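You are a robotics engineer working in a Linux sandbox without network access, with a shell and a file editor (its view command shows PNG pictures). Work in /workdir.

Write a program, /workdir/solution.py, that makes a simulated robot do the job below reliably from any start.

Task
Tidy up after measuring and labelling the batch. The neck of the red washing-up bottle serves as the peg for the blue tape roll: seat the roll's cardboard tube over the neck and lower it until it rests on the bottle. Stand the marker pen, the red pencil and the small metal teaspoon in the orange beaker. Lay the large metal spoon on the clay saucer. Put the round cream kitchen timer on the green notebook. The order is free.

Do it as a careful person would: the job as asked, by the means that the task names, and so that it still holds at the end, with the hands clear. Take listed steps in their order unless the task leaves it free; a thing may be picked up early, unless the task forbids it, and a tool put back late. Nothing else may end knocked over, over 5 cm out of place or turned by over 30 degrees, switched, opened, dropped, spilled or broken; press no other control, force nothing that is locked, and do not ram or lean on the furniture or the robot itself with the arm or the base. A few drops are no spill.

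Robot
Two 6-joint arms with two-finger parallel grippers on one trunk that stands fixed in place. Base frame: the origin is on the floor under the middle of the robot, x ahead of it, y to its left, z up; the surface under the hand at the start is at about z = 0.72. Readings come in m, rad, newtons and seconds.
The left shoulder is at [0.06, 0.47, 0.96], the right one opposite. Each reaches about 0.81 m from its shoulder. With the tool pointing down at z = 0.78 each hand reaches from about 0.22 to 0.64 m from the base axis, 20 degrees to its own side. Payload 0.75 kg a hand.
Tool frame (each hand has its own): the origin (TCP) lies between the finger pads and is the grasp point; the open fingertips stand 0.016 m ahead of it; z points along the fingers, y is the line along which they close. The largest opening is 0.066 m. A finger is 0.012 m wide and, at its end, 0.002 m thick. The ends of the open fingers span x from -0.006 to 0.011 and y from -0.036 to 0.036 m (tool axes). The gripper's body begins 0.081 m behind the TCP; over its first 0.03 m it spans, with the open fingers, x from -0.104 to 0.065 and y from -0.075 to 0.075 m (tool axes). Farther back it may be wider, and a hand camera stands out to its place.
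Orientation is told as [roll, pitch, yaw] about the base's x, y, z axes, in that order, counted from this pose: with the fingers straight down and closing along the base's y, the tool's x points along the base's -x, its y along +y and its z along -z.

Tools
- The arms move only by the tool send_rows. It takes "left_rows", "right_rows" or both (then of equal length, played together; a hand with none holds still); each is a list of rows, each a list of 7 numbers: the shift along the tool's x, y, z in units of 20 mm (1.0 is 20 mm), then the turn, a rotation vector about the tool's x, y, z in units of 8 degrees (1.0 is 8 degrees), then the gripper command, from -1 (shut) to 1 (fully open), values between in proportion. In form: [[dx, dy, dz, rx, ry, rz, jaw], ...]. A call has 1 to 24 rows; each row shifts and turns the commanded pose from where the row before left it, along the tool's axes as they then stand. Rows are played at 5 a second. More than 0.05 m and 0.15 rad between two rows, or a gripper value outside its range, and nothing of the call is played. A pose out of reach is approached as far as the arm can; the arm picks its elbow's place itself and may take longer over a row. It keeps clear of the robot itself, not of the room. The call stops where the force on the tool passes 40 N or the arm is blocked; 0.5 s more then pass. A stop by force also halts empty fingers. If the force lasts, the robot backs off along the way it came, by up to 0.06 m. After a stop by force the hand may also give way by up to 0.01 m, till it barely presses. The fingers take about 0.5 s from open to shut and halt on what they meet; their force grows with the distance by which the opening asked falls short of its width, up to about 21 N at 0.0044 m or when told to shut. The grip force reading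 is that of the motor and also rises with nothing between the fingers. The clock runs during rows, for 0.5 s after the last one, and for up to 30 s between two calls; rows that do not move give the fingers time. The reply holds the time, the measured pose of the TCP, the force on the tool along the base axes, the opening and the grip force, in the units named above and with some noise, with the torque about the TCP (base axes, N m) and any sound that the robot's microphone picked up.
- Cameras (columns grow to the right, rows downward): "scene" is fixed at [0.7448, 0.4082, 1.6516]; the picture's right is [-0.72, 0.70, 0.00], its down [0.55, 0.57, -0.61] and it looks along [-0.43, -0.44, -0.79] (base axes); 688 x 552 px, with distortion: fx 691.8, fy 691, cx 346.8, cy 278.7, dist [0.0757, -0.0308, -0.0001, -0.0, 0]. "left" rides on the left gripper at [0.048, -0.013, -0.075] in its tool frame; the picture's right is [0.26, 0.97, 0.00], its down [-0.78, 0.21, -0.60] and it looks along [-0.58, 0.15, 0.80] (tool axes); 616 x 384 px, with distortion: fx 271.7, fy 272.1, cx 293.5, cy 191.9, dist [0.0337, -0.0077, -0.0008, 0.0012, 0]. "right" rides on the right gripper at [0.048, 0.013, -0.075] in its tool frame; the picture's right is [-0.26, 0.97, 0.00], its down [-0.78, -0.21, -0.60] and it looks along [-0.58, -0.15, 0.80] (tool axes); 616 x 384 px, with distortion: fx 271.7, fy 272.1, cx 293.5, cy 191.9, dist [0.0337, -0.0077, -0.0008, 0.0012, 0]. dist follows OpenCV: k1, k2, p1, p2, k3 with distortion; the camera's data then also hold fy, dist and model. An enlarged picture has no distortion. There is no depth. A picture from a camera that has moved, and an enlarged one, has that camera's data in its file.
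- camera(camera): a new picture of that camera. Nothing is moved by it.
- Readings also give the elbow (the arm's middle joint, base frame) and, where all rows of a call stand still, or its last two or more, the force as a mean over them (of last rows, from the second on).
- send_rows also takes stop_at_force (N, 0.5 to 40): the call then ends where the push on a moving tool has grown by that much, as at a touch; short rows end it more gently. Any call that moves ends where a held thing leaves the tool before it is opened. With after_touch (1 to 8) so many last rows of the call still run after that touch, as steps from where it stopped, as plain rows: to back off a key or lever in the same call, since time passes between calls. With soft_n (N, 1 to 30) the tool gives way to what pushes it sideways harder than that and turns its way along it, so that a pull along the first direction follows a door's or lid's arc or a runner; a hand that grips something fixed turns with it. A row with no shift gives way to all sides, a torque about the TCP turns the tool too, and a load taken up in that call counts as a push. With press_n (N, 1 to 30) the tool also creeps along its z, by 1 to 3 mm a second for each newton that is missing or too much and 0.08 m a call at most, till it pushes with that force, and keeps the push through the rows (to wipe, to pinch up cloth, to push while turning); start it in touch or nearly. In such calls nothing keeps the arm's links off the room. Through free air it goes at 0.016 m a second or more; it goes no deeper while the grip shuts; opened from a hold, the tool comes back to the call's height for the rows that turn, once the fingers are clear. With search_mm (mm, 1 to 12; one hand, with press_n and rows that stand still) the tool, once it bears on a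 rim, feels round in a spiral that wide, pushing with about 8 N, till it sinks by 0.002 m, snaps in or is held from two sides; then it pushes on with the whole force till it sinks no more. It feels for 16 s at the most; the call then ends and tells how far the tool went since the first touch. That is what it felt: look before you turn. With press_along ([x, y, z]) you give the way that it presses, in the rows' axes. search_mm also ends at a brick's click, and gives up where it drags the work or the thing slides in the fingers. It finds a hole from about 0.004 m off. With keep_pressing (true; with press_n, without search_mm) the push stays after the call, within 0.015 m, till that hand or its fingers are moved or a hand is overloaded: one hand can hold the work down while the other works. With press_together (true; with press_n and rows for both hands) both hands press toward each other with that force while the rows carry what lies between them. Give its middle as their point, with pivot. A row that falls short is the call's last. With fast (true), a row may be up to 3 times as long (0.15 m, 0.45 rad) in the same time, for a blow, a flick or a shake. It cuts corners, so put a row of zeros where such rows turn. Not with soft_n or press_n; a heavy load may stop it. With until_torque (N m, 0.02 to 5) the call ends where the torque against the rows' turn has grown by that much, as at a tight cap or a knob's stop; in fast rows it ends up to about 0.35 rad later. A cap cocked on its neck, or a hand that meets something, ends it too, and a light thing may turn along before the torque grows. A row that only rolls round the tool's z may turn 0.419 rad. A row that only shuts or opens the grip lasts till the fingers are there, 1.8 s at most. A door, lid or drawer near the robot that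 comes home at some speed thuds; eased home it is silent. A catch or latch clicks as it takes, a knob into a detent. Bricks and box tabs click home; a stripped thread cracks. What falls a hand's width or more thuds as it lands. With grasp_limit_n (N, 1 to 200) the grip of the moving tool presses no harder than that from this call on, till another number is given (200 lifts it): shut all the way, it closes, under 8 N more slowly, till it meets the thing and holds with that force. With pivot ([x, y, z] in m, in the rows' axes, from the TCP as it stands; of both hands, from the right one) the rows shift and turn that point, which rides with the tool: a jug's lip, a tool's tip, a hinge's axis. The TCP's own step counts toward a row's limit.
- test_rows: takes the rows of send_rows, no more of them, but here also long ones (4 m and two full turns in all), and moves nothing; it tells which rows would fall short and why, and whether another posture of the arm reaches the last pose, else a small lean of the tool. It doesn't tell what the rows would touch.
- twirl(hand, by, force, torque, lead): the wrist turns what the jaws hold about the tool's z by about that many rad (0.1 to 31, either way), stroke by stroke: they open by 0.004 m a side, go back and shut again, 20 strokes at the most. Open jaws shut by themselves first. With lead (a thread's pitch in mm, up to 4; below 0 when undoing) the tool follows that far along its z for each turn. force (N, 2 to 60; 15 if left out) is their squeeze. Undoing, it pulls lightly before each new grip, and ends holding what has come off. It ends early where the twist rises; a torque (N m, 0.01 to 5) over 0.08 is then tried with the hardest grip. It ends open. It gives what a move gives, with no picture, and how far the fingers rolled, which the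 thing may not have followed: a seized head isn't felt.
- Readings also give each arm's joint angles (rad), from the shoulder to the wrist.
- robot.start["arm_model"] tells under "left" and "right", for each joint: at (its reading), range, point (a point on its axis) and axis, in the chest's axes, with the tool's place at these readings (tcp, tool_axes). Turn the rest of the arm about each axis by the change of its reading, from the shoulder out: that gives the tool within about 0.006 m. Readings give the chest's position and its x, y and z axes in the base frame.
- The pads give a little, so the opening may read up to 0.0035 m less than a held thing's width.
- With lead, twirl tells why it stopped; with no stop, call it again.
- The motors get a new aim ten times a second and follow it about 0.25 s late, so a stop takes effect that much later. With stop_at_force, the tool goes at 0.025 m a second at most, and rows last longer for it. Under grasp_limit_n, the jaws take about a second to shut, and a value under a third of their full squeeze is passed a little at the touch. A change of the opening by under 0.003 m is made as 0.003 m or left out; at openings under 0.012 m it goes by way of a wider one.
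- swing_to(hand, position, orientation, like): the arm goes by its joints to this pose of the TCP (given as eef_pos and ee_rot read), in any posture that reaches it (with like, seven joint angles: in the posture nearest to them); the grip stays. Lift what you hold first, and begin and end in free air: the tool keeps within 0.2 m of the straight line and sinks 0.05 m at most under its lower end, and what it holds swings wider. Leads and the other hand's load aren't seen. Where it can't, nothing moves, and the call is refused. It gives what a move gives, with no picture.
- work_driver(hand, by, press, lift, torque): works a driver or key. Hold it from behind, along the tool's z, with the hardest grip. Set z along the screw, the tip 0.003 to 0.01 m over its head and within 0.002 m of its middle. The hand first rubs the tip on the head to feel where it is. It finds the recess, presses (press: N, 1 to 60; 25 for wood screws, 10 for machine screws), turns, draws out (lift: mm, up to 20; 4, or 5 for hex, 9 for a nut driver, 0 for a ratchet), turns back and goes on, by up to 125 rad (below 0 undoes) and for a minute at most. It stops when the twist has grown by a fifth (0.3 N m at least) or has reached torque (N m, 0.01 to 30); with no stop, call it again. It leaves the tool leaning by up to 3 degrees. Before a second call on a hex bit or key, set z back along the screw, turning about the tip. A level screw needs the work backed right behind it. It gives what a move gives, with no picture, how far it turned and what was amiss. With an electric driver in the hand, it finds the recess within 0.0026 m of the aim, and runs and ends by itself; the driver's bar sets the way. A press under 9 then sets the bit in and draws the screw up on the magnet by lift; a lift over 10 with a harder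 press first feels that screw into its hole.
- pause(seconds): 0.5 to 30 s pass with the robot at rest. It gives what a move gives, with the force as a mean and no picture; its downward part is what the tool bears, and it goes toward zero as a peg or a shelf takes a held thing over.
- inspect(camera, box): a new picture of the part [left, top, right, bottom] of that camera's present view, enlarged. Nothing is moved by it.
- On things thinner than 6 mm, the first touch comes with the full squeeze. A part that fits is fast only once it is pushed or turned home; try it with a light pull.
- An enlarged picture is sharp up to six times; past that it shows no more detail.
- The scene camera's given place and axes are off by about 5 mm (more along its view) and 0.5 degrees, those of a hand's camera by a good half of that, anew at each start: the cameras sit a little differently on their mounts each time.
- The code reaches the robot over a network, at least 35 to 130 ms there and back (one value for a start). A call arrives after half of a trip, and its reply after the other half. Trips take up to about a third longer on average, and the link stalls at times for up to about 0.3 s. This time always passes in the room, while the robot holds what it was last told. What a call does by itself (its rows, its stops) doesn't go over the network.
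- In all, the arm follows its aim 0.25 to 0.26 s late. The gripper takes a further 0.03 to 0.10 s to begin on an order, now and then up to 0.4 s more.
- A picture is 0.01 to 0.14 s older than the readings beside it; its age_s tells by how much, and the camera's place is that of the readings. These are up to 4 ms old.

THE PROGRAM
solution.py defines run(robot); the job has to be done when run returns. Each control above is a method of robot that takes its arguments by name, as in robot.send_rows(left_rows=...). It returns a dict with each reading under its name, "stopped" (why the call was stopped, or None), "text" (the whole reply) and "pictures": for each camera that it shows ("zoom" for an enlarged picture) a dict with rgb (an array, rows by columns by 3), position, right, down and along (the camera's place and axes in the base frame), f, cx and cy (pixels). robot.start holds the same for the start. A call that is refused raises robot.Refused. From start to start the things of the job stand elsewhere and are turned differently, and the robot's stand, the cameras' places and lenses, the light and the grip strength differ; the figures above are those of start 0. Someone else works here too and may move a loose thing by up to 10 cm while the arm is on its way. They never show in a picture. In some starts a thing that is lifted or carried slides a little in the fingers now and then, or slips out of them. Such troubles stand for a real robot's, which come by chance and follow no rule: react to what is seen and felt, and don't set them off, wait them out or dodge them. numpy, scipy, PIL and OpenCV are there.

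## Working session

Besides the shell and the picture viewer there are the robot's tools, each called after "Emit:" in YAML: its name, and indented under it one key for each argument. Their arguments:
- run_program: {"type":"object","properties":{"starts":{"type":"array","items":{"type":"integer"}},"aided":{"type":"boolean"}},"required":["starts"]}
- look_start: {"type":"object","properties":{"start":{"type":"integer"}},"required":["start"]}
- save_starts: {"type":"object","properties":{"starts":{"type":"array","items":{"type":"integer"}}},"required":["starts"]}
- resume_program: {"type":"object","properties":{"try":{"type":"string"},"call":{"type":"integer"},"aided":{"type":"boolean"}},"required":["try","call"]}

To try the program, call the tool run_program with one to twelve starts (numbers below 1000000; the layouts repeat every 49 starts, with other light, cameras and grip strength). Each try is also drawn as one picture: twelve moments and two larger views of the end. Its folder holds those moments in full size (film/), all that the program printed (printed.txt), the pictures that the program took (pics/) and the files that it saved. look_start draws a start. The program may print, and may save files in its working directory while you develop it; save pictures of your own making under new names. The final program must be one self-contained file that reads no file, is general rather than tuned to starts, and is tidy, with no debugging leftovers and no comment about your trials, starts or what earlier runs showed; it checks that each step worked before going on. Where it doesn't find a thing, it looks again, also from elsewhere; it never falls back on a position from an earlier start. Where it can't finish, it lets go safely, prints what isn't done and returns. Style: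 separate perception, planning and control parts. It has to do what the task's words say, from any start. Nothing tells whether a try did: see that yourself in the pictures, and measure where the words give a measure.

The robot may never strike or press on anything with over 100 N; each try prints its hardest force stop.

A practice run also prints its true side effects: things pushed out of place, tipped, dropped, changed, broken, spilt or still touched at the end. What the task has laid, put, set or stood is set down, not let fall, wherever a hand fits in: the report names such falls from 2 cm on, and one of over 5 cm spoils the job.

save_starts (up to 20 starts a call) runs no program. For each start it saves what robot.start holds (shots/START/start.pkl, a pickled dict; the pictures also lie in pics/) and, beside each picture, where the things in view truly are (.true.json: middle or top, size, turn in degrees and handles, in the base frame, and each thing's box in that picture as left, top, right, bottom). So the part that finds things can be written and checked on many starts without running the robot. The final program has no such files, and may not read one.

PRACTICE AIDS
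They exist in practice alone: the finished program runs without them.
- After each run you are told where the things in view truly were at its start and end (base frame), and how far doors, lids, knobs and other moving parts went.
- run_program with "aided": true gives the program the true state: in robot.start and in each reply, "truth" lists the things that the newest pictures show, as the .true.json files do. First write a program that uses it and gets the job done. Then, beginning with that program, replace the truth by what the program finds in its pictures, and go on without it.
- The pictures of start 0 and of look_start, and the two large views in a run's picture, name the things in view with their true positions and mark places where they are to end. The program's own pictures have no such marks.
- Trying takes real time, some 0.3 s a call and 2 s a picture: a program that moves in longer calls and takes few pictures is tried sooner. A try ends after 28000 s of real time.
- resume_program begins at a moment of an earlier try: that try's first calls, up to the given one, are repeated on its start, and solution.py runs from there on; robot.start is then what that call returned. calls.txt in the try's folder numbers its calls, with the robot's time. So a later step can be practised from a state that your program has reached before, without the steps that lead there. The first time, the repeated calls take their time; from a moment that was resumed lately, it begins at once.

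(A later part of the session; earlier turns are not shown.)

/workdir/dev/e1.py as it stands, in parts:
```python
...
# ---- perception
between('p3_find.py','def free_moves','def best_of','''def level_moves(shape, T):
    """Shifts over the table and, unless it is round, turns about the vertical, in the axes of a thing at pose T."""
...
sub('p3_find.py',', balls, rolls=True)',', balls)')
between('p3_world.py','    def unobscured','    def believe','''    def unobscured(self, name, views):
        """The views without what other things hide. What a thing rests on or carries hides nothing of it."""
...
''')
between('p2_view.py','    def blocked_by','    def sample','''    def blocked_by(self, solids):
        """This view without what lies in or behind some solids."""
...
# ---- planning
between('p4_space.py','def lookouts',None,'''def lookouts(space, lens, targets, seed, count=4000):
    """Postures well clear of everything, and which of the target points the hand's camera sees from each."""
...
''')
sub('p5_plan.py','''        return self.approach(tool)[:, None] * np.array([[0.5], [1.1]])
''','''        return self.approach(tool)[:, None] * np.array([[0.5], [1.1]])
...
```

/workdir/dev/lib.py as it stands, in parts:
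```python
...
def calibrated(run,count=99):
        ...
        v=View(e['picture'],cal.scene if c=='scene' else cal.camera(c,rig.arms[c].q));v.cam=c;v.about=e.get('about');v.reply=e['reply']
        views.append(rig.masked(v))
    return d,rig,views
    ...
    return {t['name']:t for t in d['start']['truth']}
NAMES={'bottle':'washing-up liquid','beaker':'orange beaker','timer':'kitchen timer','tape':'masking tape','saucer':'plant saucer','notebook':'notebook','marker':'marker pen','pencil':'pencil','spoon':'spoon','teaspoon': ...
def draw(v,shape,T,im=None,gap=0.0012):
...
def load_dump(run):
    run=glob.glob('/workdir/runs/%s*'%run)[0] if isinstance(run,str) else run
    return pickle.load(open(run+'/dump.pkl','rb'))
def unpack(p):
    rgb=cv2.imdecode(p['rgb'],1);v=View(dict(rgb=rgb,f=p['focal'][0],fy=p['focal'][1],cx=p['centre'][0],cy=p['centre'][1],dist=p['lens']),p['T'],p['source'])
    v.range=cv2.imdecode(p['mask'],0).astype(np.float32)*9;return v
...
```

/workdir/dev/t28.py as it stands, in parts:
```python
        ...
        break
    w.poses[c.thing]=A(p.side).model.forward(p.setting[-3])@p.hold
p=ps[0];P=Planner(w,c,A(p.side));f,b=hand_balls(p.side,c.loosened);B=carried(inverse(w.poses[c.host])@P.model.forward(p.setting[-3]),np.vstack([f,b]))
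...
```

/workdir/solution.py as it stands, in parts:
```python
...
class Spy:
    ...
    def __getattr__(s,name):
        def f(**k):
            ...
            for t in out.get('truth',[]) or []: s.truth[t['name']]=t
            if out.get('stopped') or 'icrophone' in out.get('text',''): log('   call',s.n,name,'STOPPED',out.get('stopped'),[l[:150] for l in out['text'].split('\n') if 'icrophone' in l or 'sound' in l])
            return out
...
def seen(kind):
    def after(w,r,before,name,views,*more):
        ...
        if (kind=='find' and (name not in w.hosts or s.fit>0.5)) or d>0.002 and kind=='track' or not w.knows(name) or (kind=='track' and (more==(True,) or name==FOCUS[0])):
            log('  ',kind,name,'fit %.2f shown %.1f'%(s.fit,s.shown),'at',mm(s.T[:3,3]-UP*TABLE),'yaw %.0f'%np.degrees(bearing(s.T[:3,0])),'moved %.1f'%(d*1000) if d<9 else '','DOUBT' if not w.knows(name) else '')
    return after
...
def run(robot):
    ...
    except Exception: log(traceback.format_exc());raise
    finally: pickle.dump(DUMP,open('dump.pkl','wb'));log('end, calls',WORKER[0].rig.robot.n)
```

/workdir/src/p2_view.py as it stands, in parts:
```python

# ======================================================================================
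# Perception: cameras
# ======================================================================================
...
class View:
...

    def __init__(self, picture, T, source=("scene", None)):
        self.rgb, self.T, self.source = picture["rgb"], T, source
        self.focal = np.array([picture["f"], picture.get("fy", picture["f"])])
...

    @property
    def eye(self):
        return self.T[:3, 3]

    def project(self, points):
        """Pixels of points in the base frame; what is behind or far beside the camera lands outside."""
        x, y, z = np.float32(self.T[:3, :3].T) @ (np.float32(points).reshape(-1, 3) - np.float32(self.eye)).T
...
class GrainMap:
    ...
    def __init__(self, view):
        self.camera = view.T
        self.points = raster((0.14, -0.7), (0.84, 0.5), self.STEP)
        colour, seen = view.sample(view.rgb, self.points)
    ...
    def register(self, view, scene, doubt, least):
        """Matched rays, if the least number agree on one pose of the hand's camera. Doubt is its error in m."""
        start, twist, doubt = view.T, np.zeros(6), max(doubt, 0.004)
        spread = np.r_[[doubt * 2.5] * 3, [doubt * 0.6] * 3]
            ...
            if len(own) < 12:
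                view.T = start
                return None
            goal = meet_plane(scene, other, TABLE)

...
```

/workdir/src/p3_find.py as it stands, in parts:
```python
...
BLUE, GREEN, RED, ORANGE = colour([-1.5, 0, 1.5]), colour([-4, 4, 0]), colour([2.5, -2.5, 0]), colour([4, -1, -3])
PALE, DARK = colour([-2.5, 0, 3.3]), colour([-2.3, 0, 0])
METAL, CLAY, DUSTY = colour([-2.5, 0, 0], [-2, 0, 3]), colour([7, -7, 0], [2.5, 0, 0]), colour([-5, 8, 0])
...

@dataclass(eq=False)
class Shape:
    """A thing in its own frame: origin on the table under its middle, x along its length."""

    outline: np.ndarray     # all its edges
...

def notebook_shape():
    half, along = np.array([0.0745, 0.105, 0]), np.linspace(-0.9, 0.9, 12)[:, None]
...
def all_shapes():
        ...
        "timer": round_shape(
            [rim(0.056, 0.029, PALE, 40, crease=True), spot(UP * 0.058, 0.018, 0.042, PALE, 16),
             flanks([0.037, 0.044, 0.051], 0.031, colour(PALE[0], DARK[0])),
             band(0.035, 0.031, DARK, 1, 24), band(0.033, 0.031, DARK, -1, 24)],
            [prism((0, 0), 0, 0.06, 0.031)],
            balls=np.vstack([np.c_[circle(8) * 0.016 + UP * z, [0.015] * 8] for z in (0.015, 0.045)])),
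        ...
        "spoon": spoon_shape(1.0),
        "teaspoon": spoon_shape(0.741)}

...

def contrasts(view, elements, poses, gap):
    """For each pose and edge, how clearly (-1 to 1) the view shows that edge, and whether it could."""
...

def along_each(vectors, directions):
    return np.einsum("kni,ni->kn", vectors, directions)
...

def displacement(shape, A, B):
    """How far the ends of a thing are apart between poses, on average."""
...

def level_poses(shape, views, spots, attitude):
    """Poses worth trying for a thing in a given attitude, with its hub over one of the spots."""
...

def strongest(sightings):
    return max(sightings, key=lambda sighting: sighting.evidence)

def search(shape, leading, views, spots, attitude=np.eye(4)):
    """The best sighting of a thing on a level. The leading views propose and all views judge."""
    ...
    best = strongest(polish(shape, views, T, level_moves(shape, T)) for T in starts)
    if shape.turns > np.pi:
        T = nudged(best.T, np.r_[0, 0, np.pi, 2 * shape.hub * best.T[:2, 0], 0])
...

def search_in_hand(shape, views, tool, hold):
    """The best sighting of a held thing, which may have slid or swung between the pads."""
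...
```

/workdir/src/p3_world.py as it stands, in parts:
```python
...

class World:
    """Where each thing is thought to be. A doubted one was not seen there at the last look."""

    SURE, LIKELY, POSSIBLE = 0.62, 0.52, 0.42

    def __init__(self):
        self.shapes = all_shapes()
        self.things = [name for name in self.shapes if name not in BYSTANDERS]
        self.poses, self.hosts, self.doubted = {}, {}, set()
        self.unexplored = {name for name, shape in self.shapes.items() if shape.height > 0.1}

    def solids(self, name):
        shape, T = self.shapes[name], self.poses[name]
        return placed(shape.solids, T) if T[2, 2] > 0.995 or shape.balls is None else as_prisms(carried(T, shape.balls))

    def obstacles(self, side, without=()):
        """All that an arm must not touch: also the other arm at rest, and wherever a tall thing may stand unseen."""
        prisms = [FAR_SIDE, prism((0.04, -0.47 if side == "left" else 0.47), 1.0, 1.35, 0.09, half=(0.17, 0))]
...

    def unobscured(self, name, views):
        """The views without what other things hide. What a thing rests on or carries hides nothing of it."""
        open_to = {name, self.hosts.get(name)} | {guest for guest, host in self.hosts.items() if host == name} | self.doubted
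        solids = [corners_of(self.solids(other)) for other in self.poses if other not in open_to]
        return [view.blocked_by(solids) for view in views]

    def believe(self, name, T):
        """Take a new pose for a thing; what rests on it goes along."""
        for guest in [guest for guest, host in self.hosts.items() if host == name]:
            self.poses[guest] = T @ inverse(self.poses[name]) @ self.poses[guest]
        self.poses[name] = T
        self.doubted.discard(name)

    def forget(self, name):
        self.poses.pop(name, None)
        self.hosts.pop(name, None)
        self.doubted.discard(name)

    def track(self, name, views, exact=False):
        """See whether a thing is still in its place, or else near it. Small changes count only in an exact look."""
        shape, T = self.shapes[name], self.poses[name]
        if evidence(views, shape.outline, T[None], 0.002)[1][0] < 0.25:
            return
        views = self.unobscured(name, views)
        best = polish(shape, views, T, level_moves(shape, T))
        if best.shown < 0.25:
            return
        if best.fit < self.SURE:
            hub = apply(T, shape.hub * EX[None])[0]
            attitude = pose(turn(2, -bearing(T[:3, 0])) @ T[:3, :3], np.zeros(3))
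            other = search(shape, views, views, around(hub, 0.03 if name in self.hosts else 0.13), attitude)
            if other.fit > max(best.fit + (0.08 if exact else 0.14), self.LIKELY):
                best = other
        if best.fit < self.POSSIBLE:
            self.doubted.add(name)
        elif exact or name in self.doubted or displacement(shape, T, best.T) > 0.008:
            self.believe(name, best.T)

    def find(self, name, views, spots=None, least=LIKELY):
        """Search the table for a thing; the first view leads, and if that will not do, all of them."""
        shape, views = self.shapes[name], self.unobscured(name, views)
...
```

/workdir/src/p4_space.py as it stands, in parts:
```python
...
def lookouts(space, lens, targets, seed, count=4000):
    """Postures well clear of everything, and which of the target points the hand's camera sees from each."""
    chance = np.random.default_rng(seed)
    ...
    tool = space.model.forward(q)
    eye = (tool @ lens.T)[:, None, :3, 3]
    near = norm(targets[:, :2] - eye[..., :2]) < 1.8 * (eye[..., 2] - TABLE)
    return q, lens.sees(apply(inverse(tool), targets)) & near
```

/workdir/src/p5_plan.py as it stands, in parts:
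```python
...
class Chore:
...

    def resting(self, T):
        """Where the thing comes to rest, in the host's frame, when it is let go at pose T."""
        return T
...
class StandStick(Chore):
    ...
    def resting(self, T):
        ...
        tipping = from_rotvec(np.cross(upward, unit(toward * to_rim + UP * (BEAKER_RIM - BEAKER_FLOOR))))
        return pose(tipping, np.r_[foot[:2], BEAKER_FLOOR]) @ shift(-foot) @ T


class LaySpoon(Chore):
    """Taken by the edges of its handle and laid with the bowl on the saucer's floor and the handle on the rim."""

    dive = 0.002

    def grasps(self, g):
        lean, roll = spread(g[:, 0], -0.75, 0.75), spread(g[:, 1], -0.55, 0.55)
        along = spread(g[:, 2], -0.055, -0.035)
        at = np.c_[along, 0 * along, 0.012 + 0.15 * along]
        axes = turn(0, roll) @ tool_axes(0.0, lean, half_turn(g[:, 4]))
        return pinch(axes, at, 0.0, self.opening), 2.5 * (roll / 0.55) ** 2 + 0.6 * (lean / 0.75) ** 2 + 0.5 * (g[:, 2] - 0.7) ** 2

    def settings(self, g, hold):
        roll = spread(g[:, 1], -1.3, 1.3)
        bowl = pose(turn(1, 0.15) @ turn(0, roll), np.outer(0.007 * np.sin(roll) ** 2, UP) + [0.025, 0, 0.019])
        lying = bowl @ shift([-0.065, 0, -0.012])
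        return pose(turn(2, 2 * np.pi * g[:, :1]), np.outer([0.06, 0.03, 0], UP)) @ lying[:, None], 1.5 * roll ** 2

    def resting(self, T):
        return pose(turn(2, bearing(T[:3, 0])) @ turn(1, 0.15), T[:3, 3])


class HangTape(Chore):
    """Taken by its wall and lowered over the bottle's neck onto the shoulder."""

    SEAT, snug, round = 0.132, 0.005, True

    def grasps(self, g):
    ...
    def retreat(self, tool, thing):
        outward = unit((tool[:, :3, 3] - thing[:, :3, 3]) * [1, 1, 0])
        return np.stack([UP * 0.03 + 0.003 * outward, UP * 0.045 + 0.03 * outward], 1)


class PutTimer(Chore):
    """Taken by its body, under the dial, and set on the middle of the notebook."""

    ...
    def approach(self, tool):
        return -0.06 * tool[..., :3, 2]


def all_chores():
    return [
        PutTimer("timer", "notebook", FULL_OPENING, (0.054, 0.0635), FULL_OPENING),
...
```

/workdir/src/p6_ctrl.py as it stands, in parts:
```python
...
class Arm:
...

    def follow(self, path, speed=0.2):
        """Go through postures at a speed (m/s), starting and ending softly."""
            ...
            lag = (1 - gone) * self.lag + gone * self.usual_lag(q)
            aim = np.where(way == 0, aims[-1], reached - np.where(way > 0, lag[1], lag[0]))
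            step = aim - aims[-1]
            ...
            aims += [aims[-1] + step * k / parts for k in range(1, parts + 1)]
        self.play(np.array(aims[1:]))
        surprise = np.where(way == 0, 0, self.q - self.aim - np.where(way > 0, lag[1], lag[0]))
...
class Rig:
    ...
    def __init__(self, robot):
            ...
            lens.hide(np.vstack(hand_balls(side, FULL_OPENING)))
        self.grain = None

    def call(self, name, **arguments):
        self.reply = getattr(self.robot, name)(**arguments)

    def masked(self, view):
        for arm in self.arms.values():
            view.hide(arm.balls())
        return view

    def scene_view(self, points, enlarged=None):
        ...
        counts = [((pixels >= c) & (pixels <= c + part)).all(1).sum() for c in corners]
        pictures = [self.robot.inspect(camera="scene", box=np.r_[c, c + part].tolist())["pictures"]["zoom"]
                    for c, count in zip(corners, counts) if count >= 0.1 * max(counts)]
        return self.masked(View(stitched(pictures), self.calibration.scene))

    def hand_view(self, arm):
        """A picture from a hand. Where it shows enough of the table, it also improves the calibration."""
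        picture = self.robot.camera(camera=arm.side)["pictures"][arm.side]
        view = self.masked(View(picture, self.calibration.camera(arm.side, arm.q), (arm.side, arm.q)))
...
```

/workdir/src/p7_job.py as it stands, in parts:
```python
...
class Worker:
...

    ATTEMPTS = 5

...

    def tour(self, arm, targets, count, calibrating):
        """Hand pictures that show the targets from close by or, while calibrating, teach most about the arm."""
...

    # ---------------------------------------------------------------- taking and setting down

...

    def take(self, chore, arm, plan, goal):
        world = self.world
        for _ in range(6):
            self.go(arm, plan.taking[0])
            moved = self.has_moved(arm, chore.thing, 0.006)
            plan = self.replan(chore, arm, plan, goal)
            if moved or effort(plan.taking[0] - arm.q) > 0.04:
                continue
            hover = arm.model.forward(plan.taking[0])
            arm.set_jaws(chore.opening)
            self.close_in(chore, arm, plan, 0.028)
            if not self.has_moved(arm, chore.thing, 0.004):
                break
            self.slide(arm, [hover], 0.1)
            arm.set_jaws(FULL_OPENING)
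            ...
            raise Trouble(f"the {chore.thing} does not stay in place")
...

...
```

```bash
cd /workdir/dev && cat > e2.py <<'EOF'
from ed import *
# ---- views
sub('p2_view.py','''    def __init__(self, picture, T, source=("scene", None)):
        self.rgb, self.T, self.source = picture["rgb"], T, source''','''    def __init__(self, picture, T):
        self.rgb, self.T = picture["rgb"], T''')
sub('p2_view.py','''# ======================================================================================
# Perception: where the hands truly are''','''def changes(view, earlier, points):
    """At which points a scene view differs from an earlier one by more than a soft shadow, and which of them both show."""
    feet = meet_plane(view.T, apply(inverse(view.T), points), TABLE)[:, :2]
    low = feet.min(0) - 0.012
    plane = raster(low, feet.max(0) + 0.012, 0.001)
    now, then = (cv2.GaussianBlur(tones, (0, 0), 1) - cv2.GaussianBlur(tones, (0, 0), 3)
                 for tones in (each.sample(each.tones, plane)[0] for each in (view, earlier)))
    apart, together = (cv2.GaussianBlur(power.sum(2), (0, 0), 2) for power in ((now - then) ** 2, now ** 2 + then ** 2))
    return (apart > 0.45 * together + 0.002)[tuple(np.int32((feet - low) / 0.001).T)], view.sees(points) & earlier.sees(points)


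# ======================================================================================
# Perception: where the hands truly are''')
# ---- shapes
sub('p3_find.py','''PALE, DARK = colour([-2.5, 0, 3.3]), colour([-2.3, 0, 0])''','''PALE, BRIGHT, DARK = colour([-2.5, 0, 3.3]), colour([-0.7, 0, 3.3]), colour([-2.3, 0, 0])''')
between('p3_find.py','''            [rim(0.056, 0.029, PALE''','''            [prism((0, 0), 0, 0.06, 0.031)]''','''            [edges(circle(40) * 0.024 + UP * 0.053, np.cross(UP, circle(40)), BRIGHT, back=circle(40), radius=0.006),
             spot(UP * 0.06, 0.015, 0.042, BRIGHT, 16), flanks([0.01, 0.02, 0.03, 0.04, 0.045, 0.05], 0.0305, colour(BRIGHT[0], DARK[0])),
             band(0.0358, 0.031, DARK, 1, 16)],
''')
sub('p3_find.py','''    @property
    def height(self):''','''    @property
    def thin(self):
        return self.turns > np.pi

    @property
    def height(self):''')
sub('p3_find.py','if shape.turns > np.pi:','if shape.thin:')
between('p3_find.py','def contrasts','def along_each','''def astride(view, elements, poses, gap):
    """For each pose and edge, a point just inside and one just outside of it, and whether it faces the view."""
    at, tangent, _, _, front, back, span, sizes = np.moveaxis(elements, 1, 0)
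    poses = np.float32(poses)
    sight = np.float32(apply(inverse(poses), view.eye[None])) - at
    across = np.cross(tangent, sight)
    distance = np.sqrt(np.einsum("kni,kni->kn", across, across)) + np.float32(1e-6)
    across /= distance[..., None]
    radius = sizes[:, 0] + np.abs(along_each(across, span))
    shows = (along_each(sight, front) >= 0) & (along_each(sight, back) <= 0) & (distance > 1.3 * radius)
    radius /= np.sqrt(np.maximum(1 - (radius / distance) ** 2, 0.4))
    gap = np.maximum(np.maximum(sizes[:, 1], np.float32(gap)), distance * np.float32(1.2 / view.focal[0]))
    offsets = np.stack([np.where(radius > 0, np.maximum(radius - gap, 0), -gap), radius + gap])
    return apply(poses, at + across * offsets[..., None]), shows


def contrasts(view, elements, poses, gap):
    """For each pose and edge, how clearly (-1 to 1) the view shows that edge, and whether it could."""
    points, shows = astride(view, elements, poses, gap)
    tones, seen = view.sample(view.tones, points)
    step = tones[0] - tones[1]
    return np.tanh(np.maximum(along_each(step, elements[:, 2]), along_each(step, elements[:, 3]))), shows & seen[0] & seen[1]


''')
sub('p3_find.py','''def displacement(shape''','''def judge(shape, views, T):
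    return Sighting(T, *(part[0] for part in evidence(views, shape.outline, T[None], 0.0012)))


def displacement(shape''')
between('p3_find.py','def level_poses','def strongest','''def level_poses(shape, views, spots):
    """Poses worth trying for a thing that stands or lies as usual, with its hub on one of the spots."""
    spots = spots[best_of(evidence(views, shape.core, shift(spots - EX * shape.hub), 0.004)[0], 600)]
    yaws = np.arange(0, shape.turns + 1e-6, 0.06)
    return (pose(turn(2, yaws), spots[:, None]) @ shift(-EX * shape.hub)).reshape(-1, 4, 4)


''')
between('p3_find.py','def search(','def search_in_hand','''def search(shape, leading, views, spots):
    """The best sighting of a thing on a level. The leading views propose and all views judge."""
    if not len(spots):
        return Sighting(np.eye(4), 0.0, 0.0)
    starts = likeliest(shape, leading, level_poses(shape, leading, spots))
    best = strongest(polish(shape, views, T, level_moves(shape, T)) for T in starts)
    if shape.thin:
        T = best.T @ pose(turn(2, np.pi), 2 * shape.hub * EX)
        return strongest([best, polish(shape, views, T, level_moves(shape, T))])
    return best


''')
between('p3_world.py','class World','    def solids','''class World:
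    """Where each thing is thought to be. A doubted one was not seen there at the last look.
    Lists of views begin with one of the scene camera."""

    SURE, LIKELY, POSSIBLE = 0.62, 0.52, 0.42

    def __init__(self):
        self.shapes = all_shapes()
        self.things = [name for name in self.shapes if name not in BYSTANDERS]
        self.poses, self.hosts, self.doubted = {}, {}, set()
        self.witnesses = {}     # views that show a thing where it is
        self.last_seen = {}     # the latest scene view that showed it
        self.expected = {}      # the poses that it may have come to rest in, till that has been checked
        self.false_alarms = dict.fromkeys(self.shapes, 0)
        self.unexplored = {name for name, shape in self.shapes.items() if shape.height > 0.1}

''')
between('p3_world.py','    def unobscured',None,'''    def unobscured(self, name, views):
        """The views without what other things hide. What a thing rests on hides nothing of it."""
        open_to = {name, self.hosts.get(name)} | self.doubted
        solids = [corners_of(self.solids(other)) for other in self.poses if other not in open_to]
        return [view.blocked_by(solids) for view in views]

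    def knows(self, name):
        return name in self.poses and name not in self.doubted

    def done(self, chore):
        return self.hosts.get(chore.thing) == chore.host and self.knows(chore.thing)

    def believe(self, name, T, views):
        """Take the pose that these views show; what rests on the thing goes along."""
        for guest in [guest for guest, host in self.hosts.items() if host == name]:
            motion = T @ inverse(self.poses[name])
            self.poses[guest] = motion @ self.poses[guest]
            if guest in self.expected:
                self.expected[guest] = motion @ self.expected[guest]
        self.poses[name], self.last_seen[name] = T, views[0]
        self.witnesses[name] = views[:1] + [view for view in views[1:] if judge(self.shapes[name], [view], T).shown > 0.1][:10]
        self.doubted.discard(name)

    def forget(self, name):
        for record in (self.poses, self.hosts, self.witnesses, self.expected):
            record.pop(name, None)
        self.doubted.discard(name)

    def expect(self, name, host, poses):
        """A thing has been let go on a host, or on the table, and should now rest in one of these poses."""
        self.forget(name)
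        self.poses[name], self.hosts[name], self.expected[name] = poses[0], host, poses

    def undisturbed(self, name, view):
        """Whether a scene view shows a thing's edges just as they were last seen."""
        points, shows = astride(view, self.shapes[name].outline, self.poses[name][None], 0.001)
        differs, seen = changes(view, self.last_seen[name], points.mean(0)[shows])
        return seen.mean() > 0.3 and differs[seen].mean() < 0.2

    def plausible(self, name, view, spots):
        """Thin things are easily mistaken: they are sought only clear of the others, and where the scene has changed."""
        shape = self.shapes[name]
        if not shape.thin:
            return spots
        others = [solid for other in self.poses if other != name and self.knows(other) for solid in self.solids(other)]
        keep = distance_to(others, spots + UP * 0.008) > 0.6 * shape.solids[-1][5]
        if name in self.last_seen:
            differs, seen = changes(view, self.last_seen[name], spots + UP * 0.008)
            keep &= differs | ~seen
        return spots[keep]

    def track(self, name, views, follow=True):
        """See whether a thing is still in its place. If it is near there instead, follow it or else doubt it."""
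        shape, T, views = self.shapes[name], self.poses[name], self.unobscured(name, views)
        moves, witnesses = level_moves(shape, T), views[:1] + views[1:] + self.witnesses[name]
        if self.undisturbed(name, views[0]):
            self.false_alarms[name] += name in self.doubted
            self.doubted.discard(name)
        else:
            here, patience = judge(shape, views, T), 0.15 * self.false_alarms[name]
            if here.shown < 0.25:
                return
            near = self.plausible(name, views[0], around(apply(T, shape.hub * EX[None])[0], 0.13))
            here = polish(shape, views, T, moves, 0.0008) if shape.thin else here
            other = strongest([polish(shape, views, T, moves), search(shape, views, views, near)])
            moved = other.fit > max(here.fit + 0.12 + patience, self.LIKELY)
            if moved and follow:
                return self.believe(name, self.least_turned(shape, views, other, T), views)
            if moved or here.fit < self.POSSIBLE - patience:
                return self.doubted.add(name)
            self.doubted.discard(name)
        if len(views) > 1:
            self.poses[name] = polish(shape, witnesses, T, moves, 0.0015).T
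            self.witnesses[name] = self.witnesses[name][:12] + views[1:]

    @staticmethod
    def least_turned(shape, views, sighting, before):
        """The sighted pose, or the same place with the turn that the thing had before if that fits about as well."""
        T = pose(before[:3, :3], sighting.T[:3, 3])
        slid = polish(shape, views, T, level_moves(shape, T)[:2])
        return slid.T if slid.fit > sighting.fit - 0.06 and not shape.thin else sighting.T

    def find(self, name, views, spots=None, least=LIKELY):
        """Search the table for a thing; the first view leads, and if that will not do, all of them."""
        shape, views = self.shapes[name], self.unobscured(name, views)
        if spots is None:
            spots = raster(*shape.region, 0.008 if name in BYSTANDERS else 0.004).reshape(-1, 3)
        spots = self.plausible(name, views[0], spots)
        best = search(shape, views[:1], views, spots)
        if len(views) > 1 and (best.fit < self.SURE or name in BYSTANDERS):
            best = strongest([best, search(shape, views, views, spots)])
        if best.fit > least:
            self.hosts.pop(name, None)
            self.expected.pop(name, None)
            self.believe(name, best.T, views)

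    def confirm(self, name, views):
        """See whether a thing rests as expected. In the beaker little of it shows: there it must not lie elsewhere."""
        shape, open_views = self.shapes[name], self.unobscured(name, views)
        if self.hosts[name] == "beaker":
            self.find(name, views, least=self.SURE)
            return self.expected.pop(name, None)
        best = strongest(polish(shape, open_views, T, level_moves(shape, T), 0.006) for T in self.expected[name])
        if best.fit < self.POSSIBLE:
            return self.doubted.add(name)
        del self.expected[name]
        self.believe(name, best.T, open_views)

    def survey(self, views, names):
        """Check these things against views of the whole table, and search for those that are missing."""
        for name in sorted(names, key=lambda name: name in self.hosts):
            if name in self.expected:
                self.confirm(name, views)
            elif name in self.poses and name not in self.hosts:
                self.track(name, views)
            if self.knows(name) and self.hosts.get(name) != "beaker":
                self.last_seen[name] = self.unobscured(name, views[:1])[0]
            elif not self.knows(name):
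                self.find(name, views)
''')
EOF
python e2.py; sed -n '/def track/,/def least_turned/p' ../src/p3_world.py | head -5
```

```text
    def track(self, name, views, follow=True):
        """See whether a thing is still in its place. If it is near there instead, follow it or else doubt it."""
        shape, T, views = self.shapes[name], self.poses[name], self.unobscured(name, views)
        moves, witnesses = level_moves(shape, T), views[:1] + views[1:] + self.witnesses[name]
        if self.undisturbed(name, views[0]):
```

```bash
cd /workdir/dev && cat > e3.py <<'EOF'
from ed import *
sub('p3_find.py','T[None], 0.0012)))','T[None], 0.002)))')
sub('p3_world.py','''        self.expected = {}      # the poses that it may have come to rest in, till that has been checked
''','''        self.rests = {}         # the poses, in its host's frame, that it may have come to rest in
''')
between('p3_world.py','    def believe','    def undisturbed','''    def believe(self, name, T, views):
        """Take the pose that these views show; what rests on the thing goes along."""
        for guest in [guest for guest, host in self.hosts.items() if host == name]:
            self.poses[guest] = T @ inverse(self.poses[name]) @ self.poses[guest]
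        self.poses[name], self.last_seen[name] = T, views[0]
        self.witnesses[name] = views[:1] + [view for view in views[1:] if judge(self.shapes[name], [view], T).shown > 0.1][:10]
        self.doubted.discard(name)

    def suppose(self, name, T):
        """A thing has been let go on the table, as yet unseen."""
        self.poses[name], self.witnesses[name] = T, []
        self.hosts.pop(name, None)

    def suppose_on(self, name, host, rests):
        """A thing has been let go on its host, as yet unseen."""
        self.suppose(name, self.poses[host] @ rests[0])
        self.hosts[name], self.rests[name] = host, rests

''')
between('p3_world.py','    def track','    def find','''    def track(self, name, views, follow=True):
        """See whether a thing is still in its place. If it is near there instead, follow it or else doubt it."""
        shape, T, views = self.shapes[name], self.poses[name], self.unobscured(name, views)
        if self.undisturbed(name, views[0]):
            self.false_alarms[name] += name in self.doubted
        else:
            here, patience = judge(shape, views, T), 0.15 * self.false_alarms[name]
            if here.shown < 0.25:
                return
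            other = self.nearby(name, views)
            moved = displacement(shape, T, other.T) > 0.004 and other.fit > max(here.fit + 0.12 + patience, self.LIKELY)
            if moved and follow:
                return self.believe(name, other.T, views)
            if moved or here.fit < self.POSSIBLE - patience:
                return self.doubted.add(name)
        self.doubted.discard(name)
        if len(views) > 1:
            self.poses[name] = polish(shape, self.witnesses[name] + views, T, level_moves(shape, T), 0.0015).T
            self.witnesses[name] = self.witnesses[name][:12] + views[1:]

    def nearby(self, name, views):
        """The best sighting of a thing that may have slid; it keeps its turn unless the views speak against that."""
        shape, T = self.shapes[name], self.poses[name]
        spots = self.plausible(name, views[0], around(apply(T, shape.hub * EX[None])[0], 0.13))
        best = strongest([polish(shape, views, T, level_moves(shape, T)), search(shape, views, views, spots)])
        slid = polish(shape, views, pose(T[:3, :3], best.T[:3, 3]), level_moves(shape, T)[:2])
        return judge(shape, views, slid.T if slid.fit > best.fit - 0.06 and not shape.thin else best.T)

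    def refine(self, name, views):
        """Place a thing exactly by views from several sides, or doubt it if they do not bear it out."""
        shape, views = self.shapes[name], self.unobscured(name, views)
        best = search(shape, views, views, around(apply(self.poses[name], shape.hub * EX[None])[0], 0.025))
        if best.fit > self.LIKELY:
            self.believe(name, best.T, views)
        else:
            self.doubted.add(name)

''')
between('p3_world.py','    def find',None,'''    def find(self, name, views, least=LIKELY):
        """Search the table for a thing; the first view leads, and if that will not do, all of them."""
        shape, views = self.shapes[name], self.unobscured(name, views)
        spots = self.plausible(name, views[0], raster(*shape.region, 0.008 if name in BYSTANDERS else 0.004).reshape(-1, 3))
        best = search(shape, views[:1], views, spots)
        if len(views) > 1 and (best.fit < self.SURE or name in BYSTANDERS):
            best = strongest([best, search(shape, views, views, spots)])
        if best.fit > least:
            self.hosts.pop(name, None)
            self.believe(name, best.T, views)

    def confirm(self, name, views):
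        """See whether a thing rests on its host. In the beaker little of it shows, so it must not lie elsewhere."""
        shape, host, open_views = self.shapes[name], self.hosts[name], self.unobscured(name, views)
        if host == "beaker":
            self.find(name, views, self.SURE)
        elif not (self.witnesses[name] and self.undisturbed(name, open_views[0])):
            best = strongest(polish(shape, open_views, T, level_moves(shape, T), 0.006) for T in self.poses[host] @ self.rests[name])
            if best.fit > self.POSSIBLE:
                self.believe(name, best.T, open_views)
            else:
                self.doubted.add(name)

    def survey(self, views, names):
        """Check these things against views of the whole table, and search for those that are missing."""
        for name in sorted(names, key=lambda name: name in self.hosts):
            if name in self.hosts:
                self.confirm(name, views)
            elif name in self.poses:
                self.track(name, views)
            if self.knows(name):
                self.last_seen[name] = self.unobscured(name, views[:1])[0]
            else:
                self.find(name, views)
''')
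# ---- planning
between('p4_space.py','    eye = (tool @ lens.T)',None,'''    sight = targets - (tool @ lens.T)[:, None, :3, 3]
    near = norm(sight[..., :2]) < 1.8 * (TABLE - targets[:, 2] - sight[..., 2]).__neg__()
    return q, (lens.sees(apply(inverse(tool), targets)) & near) / (1 + (norm(sight) / 0.25) ** 2)
''')
sub('p4_space.py','''    sight = targets - (tool @ lens.T)[:, None, :3, 3]
    near = norm(sight[..., :2]) < 1.8 * (TABLE - targets[:, 2] - sight[..., 2]).__neg__()
    return q, (lens.sees(apply(inverse(tool), targets)) & near) / (1 + (norm(sight) / 0.25) ** 2)
''','''    eye = (tool @ lens.T)[:, None, :3, 3]
    near = norm(targets[:, :2] - eye[..., :2]) < 1.8 * (eye[..., 2] - TABLE)
    return q, (lens.sees(apply(inverse(tool), targets)) & near) / (1 + (norm(targets - eye) / 0.25) ** 2)
''')
sub('p4_space.py','and which of the target points the hand\'s camera sees from each','and how sharply (0 to 1) the hand\'s camera sees the target points from each')
between('p5_plan.py','    def resting(self, T):\n        """Where','\n\n@dataclass(eq=False)\nclass StandStick','''    def rests(self, T):
        """The poses in which the thing may come to rest, the likeliest first, when let go at pose T in the host's frame."""
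        return T[None]
''')
sub('p5_plan.py','''    def resting(self, T):
        upward''','''    def rests(self, T):
        upward''')
sub('p5_plan.py','return pose(tipping, np.r_[foot[:2], BEAKER_FLOOR]) @ shift(-foot) @ T','return pose(tipping, np.r_[foot[:2], BEAKER_FLOOR]) @ shift(-foot) @ T[None]')
between('p5_plan.py','class LaySpoon','class HangTape','''class LaySpoon(Chore):
    """Taken by the edges of its handle and laid with the bowl on the saucer's floor and the handle on the rim."""

    dive = 0.002

    def grasps(self, g):
        lean, roll, along = spread(g[:, 0], -0.75, 0.75), spread(g[:, 1], -0.6, 0.6), spread(g[:, 2], -0.055, 0.018)
        height = np.interp(along, [-0.06, -0.04, 0.0, 0.018], [0.003, 0.006, 0.0135, 0.016])
        axes = turn(0, roll) @ tool_axes(0.0, lean, half_turn(g[:, 4]))
        cost = 2.5 * (roll / 0.6) ** 2 + 0.6 * (lean / 0.75) ** 2 + 1.5 * (g[:, 2] - 0.15) ** 2
        cost += shortfall(height - 0.014 * np.abs(np.sin(roll)), 0.004, 0.001)
        return pinch(axes, np.c_[along, 0 * along, height], np.maximum(height - 0.013, 0), self.opening), cost

    @staticmethod
    def lying(roll):
        bowl = pose(turn(1, 0.15) @ turn(0, roll), np.multiply.outer(0.007 * np.sin(roll) ** 2, UP) + [0.025, 0, 0.019])
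        return bowl @ shift([-0.065, 0, -0.012])

    def settings(self, g, hold):
        roll = spread(g[:, 1], -1.3, 1.3)
        return pose(turn(2, 2 * np.pi * g[:, :1]), np.outer([0.06, 0.03, 0], UP)) @ self.lying(roll)[:, None], 1.5 * roll ** 2

    def rests(self, T):
        return pose(turn(2, bearing(T[:3, 0]) + np.array([0, -0.1, 0.1])), -0.002 * UP) @ self.lying(0.0)


''')
sub('p5_plan.py','SEAT, snug, round = 0.132,','SEAT, snug, round = 0.128,')
sub('p5_plan.py','''        return np.stack([UP * 0.03 + 0.003 * outward, UP * 0.045 + 0.03 * outward], 1)
''','''        return np.stack([UP * 0.03 + 0.003 * outward, UP * 0.045 + 0.03 * outward], 1)

    def rests(self, T):
        return pose(turn(0, [0, -0.25, 0.25, -0.5, 0.5]), self.SEAT * UP)
''')
sub('p5_plan.py','''        return -0.06 * tool[..., :3, 2]
''','''        return -0.06 * tool[..., :3, 2]

    def rests(self, T):
        return shift([[T[0, 3], T[1, 3], 0.013]])
''')
# ---- control
between('p6_ctrl.py','            aim = np.where(way == 0','        self.play(np.array(aims[1:]))','''            aims += self.in_rows(aims[-1], np.where(way == 0, aims[-1], reached - np.where(way > 0, lag[1], lag[0])))
''')
sub('p6_ctrl.py','''    def follow(self''','''    def in_rows(self, start, end):
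        """Aims from one to another in even steps, each short enough for a row."""
        for parts in range(1, 100):
            aims = np.linspace(start, end, parts + 1)
            T = self.nominal.forward(aims)
            twists = twist_between(T[:-1], T[1:])
            if max(norm(twists[:, :3]).max() / 0.145, norm(twists[:, 3:]).max() / 0.048, np.abs(aims[1] - start).max() / 0.2) < 1:
                return list(aims[1:])

    def follow(self''')
sub('p6_ctrl.py','''        self.grain = None

    def call(self, name, **arguments):
        self.reply = getattr(self.robot, name)(**arguments)

    def masked(self, view):
        for arm in self.arms.values():
            view.hide(arm.balls())
        return view
''','''        self.grain, self.cameras = None, []

    def ask(self, name, **arguments):
        try:
            return getattr(self.robot, name)(**arguments)
        except self.robot.Refused as refusal:
            raise Trouble(f"the robot refused {name}: {refusal}") from refusal

    def call(self, name, **arguments):
        self.reply = self.ask(name, **arguments)

    def view(self, picture, side, q=None):
        """A view without the arms. Its camera's pose keeps up with the calibration."""
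        view = View(picture, self.calibration.camera(side, q))
        self.cameras.append((view.T, side, q))
        for arm in self.arms.values():
            view.hide(arm.balls())
        return view
''')
sub('p6_ctrl.py','self.robot.inspect(camera="scene"','self.ask("inspect", camera="scene"')
sub('p6_ctrl.py','return self.masked(View(stitched(pictures), self.calibration.scene))','return self.view(stitched(pictures), "scene")')
between('p6_ctrl.py','        picture = self.robot.camera',None,'''        view = self.view(self.ask("camera", camera=arm.side)["pictures"][arm.side], arm.side, arm.q)
        scene, doubt = self.calibration.scene, self.calibration.doubt(arm.side, arm.q)
        rays = self.grain.register(view, scene, doubt, 55) or self.grain.register(view, scene, 0.01 + 1.5 * doubt, 90)
        if rays:
            self.calibration.add(arm.side, arm.q, *rays)
            for each in self.arms.values():
                each.model = self.calibration.model(each.side)
            for T, side, q in self.cameras:
                T[:] = self.calibration.camera(side, q)
        return view
''')
sub('p2_view.py','''        start, twist, doubt = view.T, np.zeros(6), max(doubt, 0.004)''','''        view, start, twist, doubt = copy(view), view.T, np.zeros(6), max(doubt, 0.004)''')
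sub('p2_view.py','''                view.T = start
                return None
            goal''','''                return None
            goal''')
sub('p2_view.py','''            view.T = start
            return None''','''            return None''')
sub('p2_view.py','self.camera = view.T\n','self.camera = view.T.copy()\n')
# ---- job
between('p7_job.py','    def tour','    # ---------------------------------------------------------------- taking','''    def tour(self, arm, targets, count, calibrating=False):
        """Hand pictures that show the targets from close by or, while calibrating, teach most about the arm."""
        self.tours += 1
        postures, sharpness = lookouts(self.space(arm), self.rig.lenses[arm.side], targets, self.tours)
        views, wanted = [], np.ones(len(targets))
        for k in range(count):
            if not sharpness.any():
                break
            worth = -0.25 * effort(postures - arm.q)
            if calibrating:
                worth += np.log(np.minimum((sharpness > 0).sum(1), 200) + 1) * (1.2 if k < 3 else 0.7)
                worth += np.log(self.rig.calibration.doubt(arm.side, postures))
            else:
                worth += np.log(sharpness @ wanted + 1e-6)
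                wanted *= 1 - sharpness[worth.argmax()]
            q = postures[worth.argmax()]
            apart = effort(postures - q) > (0.12 if calibrating else 0.25)
            postures, sharpness = postures[apart], sharpness[apart]
            try:
                self.go(arm, q)
                views.append(self.rig.hand_view(arm))
            except Trouble as trouble:
                print(trouble)
        self.park(arm)
        return views

    def explore(self):
        """Find everything, and learn where the hands truly are."""
        rig, world = self.rig, self.world
        for arm in self.arms:
            self.park(arm)
        before = self.table_view()
        world.survey([before], world.things)
        rig.grain = GrainMap(before)
        for name in world.poses:
            rig.grain.leave_out(corners_of(world.solids(name)))
        grain = rig.grain.points[::25, ::25][rig.grain.seen[::25, ::25]]
        views = [view for arm in self.arms for view in self.tour(arm, grain, 8, calibrating=True)]
        self.world = world = World()
        world.survey([before] + views, world.shapes)
        world.survey([self.table_view()], world.things)
        self.seek(world.shapes)
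        world.unexplored.clear()

    def seek(self, names):
        """Look from several sides at those of these things that are little known, and sweep the table for missing ones."""
        world = self.world
        for name in names:
            if world.knows(name) and name not in BYSTANDERS and len(world.witnesses[name]) < 3:
                arm = self.rig.arms["left" if world.poses[name][1, 3] > 0 else "right"]
                views = self.tour(arm, corners_of(world.solids(name))[::6], 3)
                world.refine(name, [self.table_view()] + views)
        missing = [name for name in names if not world.knows(name)]
        if missing:
            table = raster((0.2, -0.6), (0.7, 0.42), 0.03).reshape(-1, 3)
            views = [view for arm in self.arms for view in self.tour(arm, table, 6)]
            world.survey([self.table_view()] + views, missing)

    def look(self, arm, name, with_hold=False):
        """Look closely at a thing and, if asked, at how the hand holds its load. Tells how far the thing has moved."""
        world, before = self.world, self.world.poses[name]
        points = np.vstack([before[:3, 3] + circle(12) * 0.15, corners_of(world.solids(name)), arm.pose[:3, 3]])
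        for _ in range(2):
            views = [self.rig.hand_view(arm), self.rig.scene_view(points)][::-1]
            if with_hold:
                sighting = search_in_hand(world.shapes[self.held], views, arm.pose, self.hold)
                if sighting.fit > world.POSSIBLE:
                    self.hold = inverse(arm.pose) @ sighting.T
            if self.held:
                world.poses[self.held] = arm.pose @ self.hold
            if name == self.held:
                return 0.0
            world.track(name, views, follow=self.held is not None)
            if world.knows(name):
                return displacement(world.shapes[name], before, world.poses[name])
        raise Trouble(f"the {name} is not where it was")

''')
between('p7_job.py','    def take(','        self.close_in(chore, arm, plan, 0.008)','''    def take(self, chore, arm, plan, goal):
        world = self.world
        for _ in range(3):
            self.go(arm, plan.taking[0])
            self.look(arm, chore.thing)
            plan = self.replan(chore, arm, plan, goal)
            if effort(plan.taking[0] - arm.q) < 0.04:
                break
        else:
            raise Trouble(f"there is no steady way to take the {chore.thing}")
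        arm.set_jaws(chore.opening)
        self.close_in(chore, arm, plan, 0.028)
        self.look(arm, chore.thing)
''')
sub('p7_job.py','''        world.hosts.pop(chore.thing, None)
        self.rise''','''        self.rise''')
sub('p7_job.py','moved = self.has_moved(arm, watched, 0.006, with_hold=True)','moved = self.look(arm, watched, with_hold=True) > 0.006')
sub('p7_job.py','if not self.has_moved(arm, watched, 0.008):','if self.look(arm, watched) < 0.008:')
between('p7_job.py','            host = world.poses[chore.host]','        self.held = self.hold = None\n        arm.set_jaws(chore.loosened)','''            world.suppose_on(chore.thing, chore.host, chore.rests(inverse(world.poses[chore.host]) @ arm.pose @ self.hold))
        else:
            world.suppose(chore.thing, goal)
''')
sub('p7_job.py','self.world.forget(self.held)','self.world.suppose(self.held, self.taken_from)')
between('p7_job.py','    def work','def run','''    def work(self):
        self.explore()
        for chore in [chore for chore in self.chores for _ in range(self.ATTEMPTS)] * 2:
            if not self.world.done(chore):
                try:
                    self.carry_out(chore)
                except Trouble as trouble:
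                    print(trouble)
                for arm in self.arms:
                    self.park(arm)
                self.world.survey([self.table_view()], self.world.things)


''')
sub('p7_job.py','ATTEMPTS = 5','ATTEMPTS = 3')
EOF
python e3.py
cat > debug.py <<'EOF'


# ---------------- development hooks (not part of the final program)
import pickle,time,traceback
LOG=open('log.txt','w');DUMP=[];T0=time.time();_print=print
def log(*a): _print('%4.0f'%(time.time()-T0),*a,file=LOG,flush=True)
def print(*a): _print(*a);log('PRINT',*a)
NAMES={'bottle':'washing-up liquid','beaker':'orange beaker','timer':'kitchen timer','tape':'masking tape','saucer':'plant saucer','notebook':'notebook','marker':'marker pen','pencil':'pencil','spoon':'spoon','teaspoon':'teaspoon'}
def mm(v,f='%.0f'): return ','.join(f%(x*1000) for x in np.ravel(v))
class Spy:
    def __init__(s,r): s.r=r;s.start=r.start;s.Refused=r.Refused;s.n=0;s.truth={t['name']:t for t in r.start.get('truth',[])}
    def __getattr__(s,name):
        def f(**k):
            out=getattr(s.r,name)(**k);s.n+=1
            for t in out.get('truth',[]) or []: s.truth[t['name']]=t
            if 'icrophone' in out.get('text',''): log('   SOUND call',s.n,[l[:120] for l in out['text'].split('\n') if 'icrophone' in l])
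            return out
        return f
def true_of(name):
    t=WORKER[0].rig.robot.truth.get(NAMES.get(name))
    return 'true %s yaw %s tilt %s'%(mm(np.subtract(t['centre'],UP*TABLE)),t.get('yaw'),t.get('tilt')) if t else ''
def pack(v):
    g=min(1,255/np.percentile(v.rgb[::4,::4],99.9))
    return dict(rgb=cv2.imencode('.jpg',np.clip(np.where(v.rgb>0,np.maximum(v.rgb*g,3),0),0,255).astype(np.uint8),[cv2.IMWRITE_JPEG_QUALITY,97,cv2.IMWRITE_JPEG_SAMPLING_FACTOR,cv2.IMWRITE_JPEG_SAMPLING_FACTOR_444])[1],T=v.T.copy(),focal=v.focal,centre=v.centre,lens=v.lens,source=('hand' if v.lens.any() else 'scene',None),mask=cv2.imencode('.png',(v.range>0).astype(np.uint8))[1])
LASTV=[None];NOTE=[];DEPTH=[0]
def dump(w,views,kind):
    if LASTV[0] is not views[0]:
        W=WORKER[0];LASTV[0]=views[0]
        DUMP.append(dict(kind=kind,call=W.rig.robot.n,views=[pack(v) for v in views],poses=dict(w.poses),hosts=dict(w.hosts),doubted=set(w.doubted),held=W.held,hold=W.hold,truth=dict(W.rig.robot.truth),tools={a.side:a.pose for a in W.arms}))
    return len(DUMP)-1
def noting(f,tag):
    def new(*a,**k):
        s=f(*a,**k);NOTE.append('%s %.2f/%.1f'%(tag,s.fit,s.shown));return s
    return new
search=noting(search,'s');_nearby=World.nearby
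def nearby(w,name,views):
    h=judge(w.shapes[name],views,w.poses[name]);s=_nearby(w,name,views);NOTE[:]=['here %.2f/%.1f other %.2f by %.0f'%(h.fit,h.shown,s.fit,1000*displacement(w.shapes[name],s.T,w.poses[name]))];return s
World.nearby=nearby
def watch(kind):
    old=getattr(World,kind)
    def new(w,name,views,*a,**k):
        n=dump(w,views,kind);before=w.poses.get(name);host=w.hosts.get(name);wit=len(w.witnesses.get(name,[]))
        if not DEPTH[0]: NOTE.clear()
        DEPTH[0]+=1
        try: old(w,name,views,*a,**k)
        finally: DEPTH[0]-=1
        DUMP[n]['after']=dict(w.poses)
        if DEPTH[0]: return
        T=w.poses.get(name);d=0 if before is None else displacement(w.shapes[name],before,T)
        if kind=='confirm' and (wit or host=='beaker') and w.hosts.get(name)==host and w.knows(name) and d==0: return
        if kind=='confirm' and host!='beaker': s=judge(w.shapes[name],w.unobscured(name,views),T);NOTE.append('%.2f'%s.fit)
        if kind=='track' and not NOTE and d<0.002: return
        if kind=='find' and before is None and T is not None and (n==0 or len(w.witnesses[name])>2 and float(NOTE[-1][2:6])>0.62): return
        log('  #%d'%n,kind,name,*NOTE,*(['at',mm(T[:3,3]-UP*TABLE),'yaw %.0f'%np.degrees(bearing(T[:3,0])),'moved %.1f'%(d*1000)] if T is not None else []),'' if w.knows(name) else 'DOUBT',true_of(name) if d>0.004 or not w.knows(name) else '')
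    setattr(World,kind,new)
for kind in ('track','find','confirm','refine'): watch(kind)
_sih=search_in_hand
def search_in_hand(shape,views,tool,hold):
    n=dump(WORKER[0].world,views,'hand');s=_sih(shape,views,tool,hold);tw=twist_between(hold,inverse(tool)@s.T);DUMP[n]['in_hand']=s.T
    log('  #%d'%n,'in hand %.2f/%.1f'%(s.fit,s.shown),'shift',mm(tw[3:]),'swing %.0f'%np.degrees(tw[1]));return s
_cheapest=cheapest
def cheapest(planners,*a,**k):
    p=_cheapest(planners,*a,**k)
    log('PLAN',planners[0].chore.thing,'' if planners[0].goal is None else 'relay',*((p.side,'%.1f'%p.cost,np.round(p.genes[:3],2)) if p else ['none']));return p
def moved(kind):
    old=getattr(Worker,kind)
    def new(w,chore,arm,*a):
        r=old(w,chore,arm,*a)
        log('  ',kind,'call',w.rig.robot.n,'w',mm(arm.opening,'%.1f') if kind=='take' else '',true_of(chore.thing),'' if kind=='take' else 'thought '+mm(apply(w.world.poses[chore.thing],UP[None]*w.world.shapes[chore.thing].height/2)-UP*TABLE));return r
    setattr(Worker,kind,new)
for kind in ('take','set_down'): moved(kind)
_jaws=Arm.set_jaws
def set_jaws(a,o,**k):
    _jaws(a,o,**k)
    if o==0: log('   shut call',a.rig.robot.n,'w',mm(a.opening,'%.1f'),'tcp',mm(a.pose[:3,3]-UP*TABLE))
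Arm.set_jaws=set_jaws
WORKER=[None];_init=Worker.__init__
def __init__(s,robot): WORKER[0]=s;_init(s,robot)
Worker.__init__=__init__
_run=run
def run(robot):
    try: _run(Spy(robot))
    except Exception: log(traceback.format_exc());raise
    finally:
        import resource
        pickle.dump(DUMP,open('dump.pkl','wb'));log('end, calls',WORKER[0].rig.robot.n,'MB',resource.getrusage(resource.RUSAGE_SELF).ru_maxrss//1024)
EOF
sed -i "s/p\['T'\],p\['source'\])/p['T']);v.source=p['source']/; s/return rig.masked(v)/return v/; s/views.append(rig.masked(v))/[v.hide(a.balls()) for a in rig.arms.values()];views.append(v)/" lib.py
cd .. && ./build.sh dev/debug.py && python -m pyflakes solution.py 2>/dev/null | head; cd dev; sed -i 's/^    w.poses\[c.thing\]=A(p.side).model.forward(p.setting\[-3\])@p.hold/    H=w.poses[c.host];w.poses[c.thing]=H@c.rests(inverse(H)@A(p.side).model.forward(p.setting[-3])@p.hold)[0]/; s/^        w.poses\[c.thing\]=A(p.side).model.forward(p.setting\[-3\])@p.hold/        H=w.poses[c.host];w.poses[c.thing]=H@c.rests(inverse(H)@A(p.side).model.forward(p.setting[-3])@p.hold)[0]/' t27.py t28.py; ./par.sh t27.py
```

```text
2079 solution.py
 0 tim 99.0/ 0.3  tap  3.4/ 2.1  spo  0.1/ 2.5  tea 94.6/ 0.1  mar 22.8/ 3.1  pen  3.6/ 0.9  12s
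 1 tim 97.6/ 0.3  tap  1.8/68.3  spo  1.2/87.6  tea 46.4/ 0.4  mar  1.6/ 1.5  pen  1.1/ 0.7  11s
 2 tim 65.6/ 0.3  tap  1.9/ 4.9  spo  2.9/47.6  tea 48.4/ 2.2  mar  0.5/ 0.5  pen  1.0/ 0.9  12s
 3 tim 99.0/ 0.3  tap  1.8/ 5.1  spo  0.9/ 4.0  tea 74.9/ 0.2  mar 17.7/ 2.5  pen  2.2/ 0.7  11s
 4 tim 99.0/ 0.3  tap  2.2/48.0  spo  1.0/55.9  tea 76.0/ 0.7  mar  2.7/ 2.0  pen 46.0/ 0.4  11s
 5 tim 99.0/ 0.3  tap  2.1/50.4  spo  0.1/86.3  tea  0.2/ 0.2  mar  2.1/ 2.3  pen  0.6/ 0.6  11s
 6 tim 99.0/ 0.3  tap  1.7/48.5  spo  1.2/17.4  tea 88.2/ 0.1  mar  2.7/ 2.2  pen  0.7/ 0.7  12s
 7 tim 99.0/ 0.3  tap  1.9/47.6  spo  0.8/72.0  tea 90.1/ 1.6  mar  2.5/ 3.1  pen 47.4/ 0.7  11s
 8 tim 99.0/ 0.3  tap  1.7/60.3  spo  0.3/87.7  tea 56.7/ 1.7  mar  2.1/ 3.1  pen  0.5/ 0.4  12s
 9 tim 99.0/ 0.3  tap  1.8/71.4  spo  0.4/99.0  tea 49.1/ 1.0  mar  0.9/14.7  pen 18.0/ 1.2  12s
10 tim 99.0/ 0.3  tap  1.8/47.7  spo  0.2/ 1.2  tea 78.5/ 0.3  mar  3.6/ 2.7  pen 47.3/ 0.5  12s
11 tim 99.0/ 0.3  tap  1.7/63.2  spo  1.1/65.6  tea 37.7/ 0.1  mar  1.9/ 2.2  pen  0.8/ 0.6  12s
12 tim 93.5/ 0.3  tap  1.9/64.6  spo  0.9/74.8  tea  0.8/ 0.6  mar  2.3/ 1.5  pen  0.7/ 0.9  12s
13 tim 99.0/ 0.4  tap  1.8/ 2.2  spo  1.2/35.7  tea 78.4/ 1.7  mar  1.7/ 0.4  pen 16.6/ 0.3  12s
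14 tim 99.0/ 0.4  tap  1.7/ 2.7  spo  0.2/84.9  tea 14.7/ 0.2  mar  6.3/ 1.7  pen  3.8/ 0.7  12s
15 tim 99.0/ 0.4  tap  2.0/ 4.3  spo  1.5/17.2  tea 92.4/ 2.4  mar 17.5/ 1.4  pen 88.7/ 0.6  12s
16 tim 99.0/ 0.3  tap  1.8/54.0  spo  0.2/89.8  tea 77.6/ 0.2  mar  2.0/ 2.2  pen  2.5/ 0.5  12s
17 tim 73.0/ 0.3  tap  1.7/60.7  spo  0.3/92.9  tea 24.8/17.6! mar  0.5/15.7  pen  0.8/ 2.4  12s
18 tim 99.0/ 0.3  tap  1.9/ 1.8  spo  1.3/24.4  tea 99.0/ 0.3  mar 60.4/ 1.8  pen 99.0/ 0.7  12s
19 tim 99.0/ 0.3  tap  2.0/ 2.1  spo  0.7/68.1  tea 99.0/ 2.9  mar 41.0/ 0.6  pen 73.5/ 0.4  12s
```

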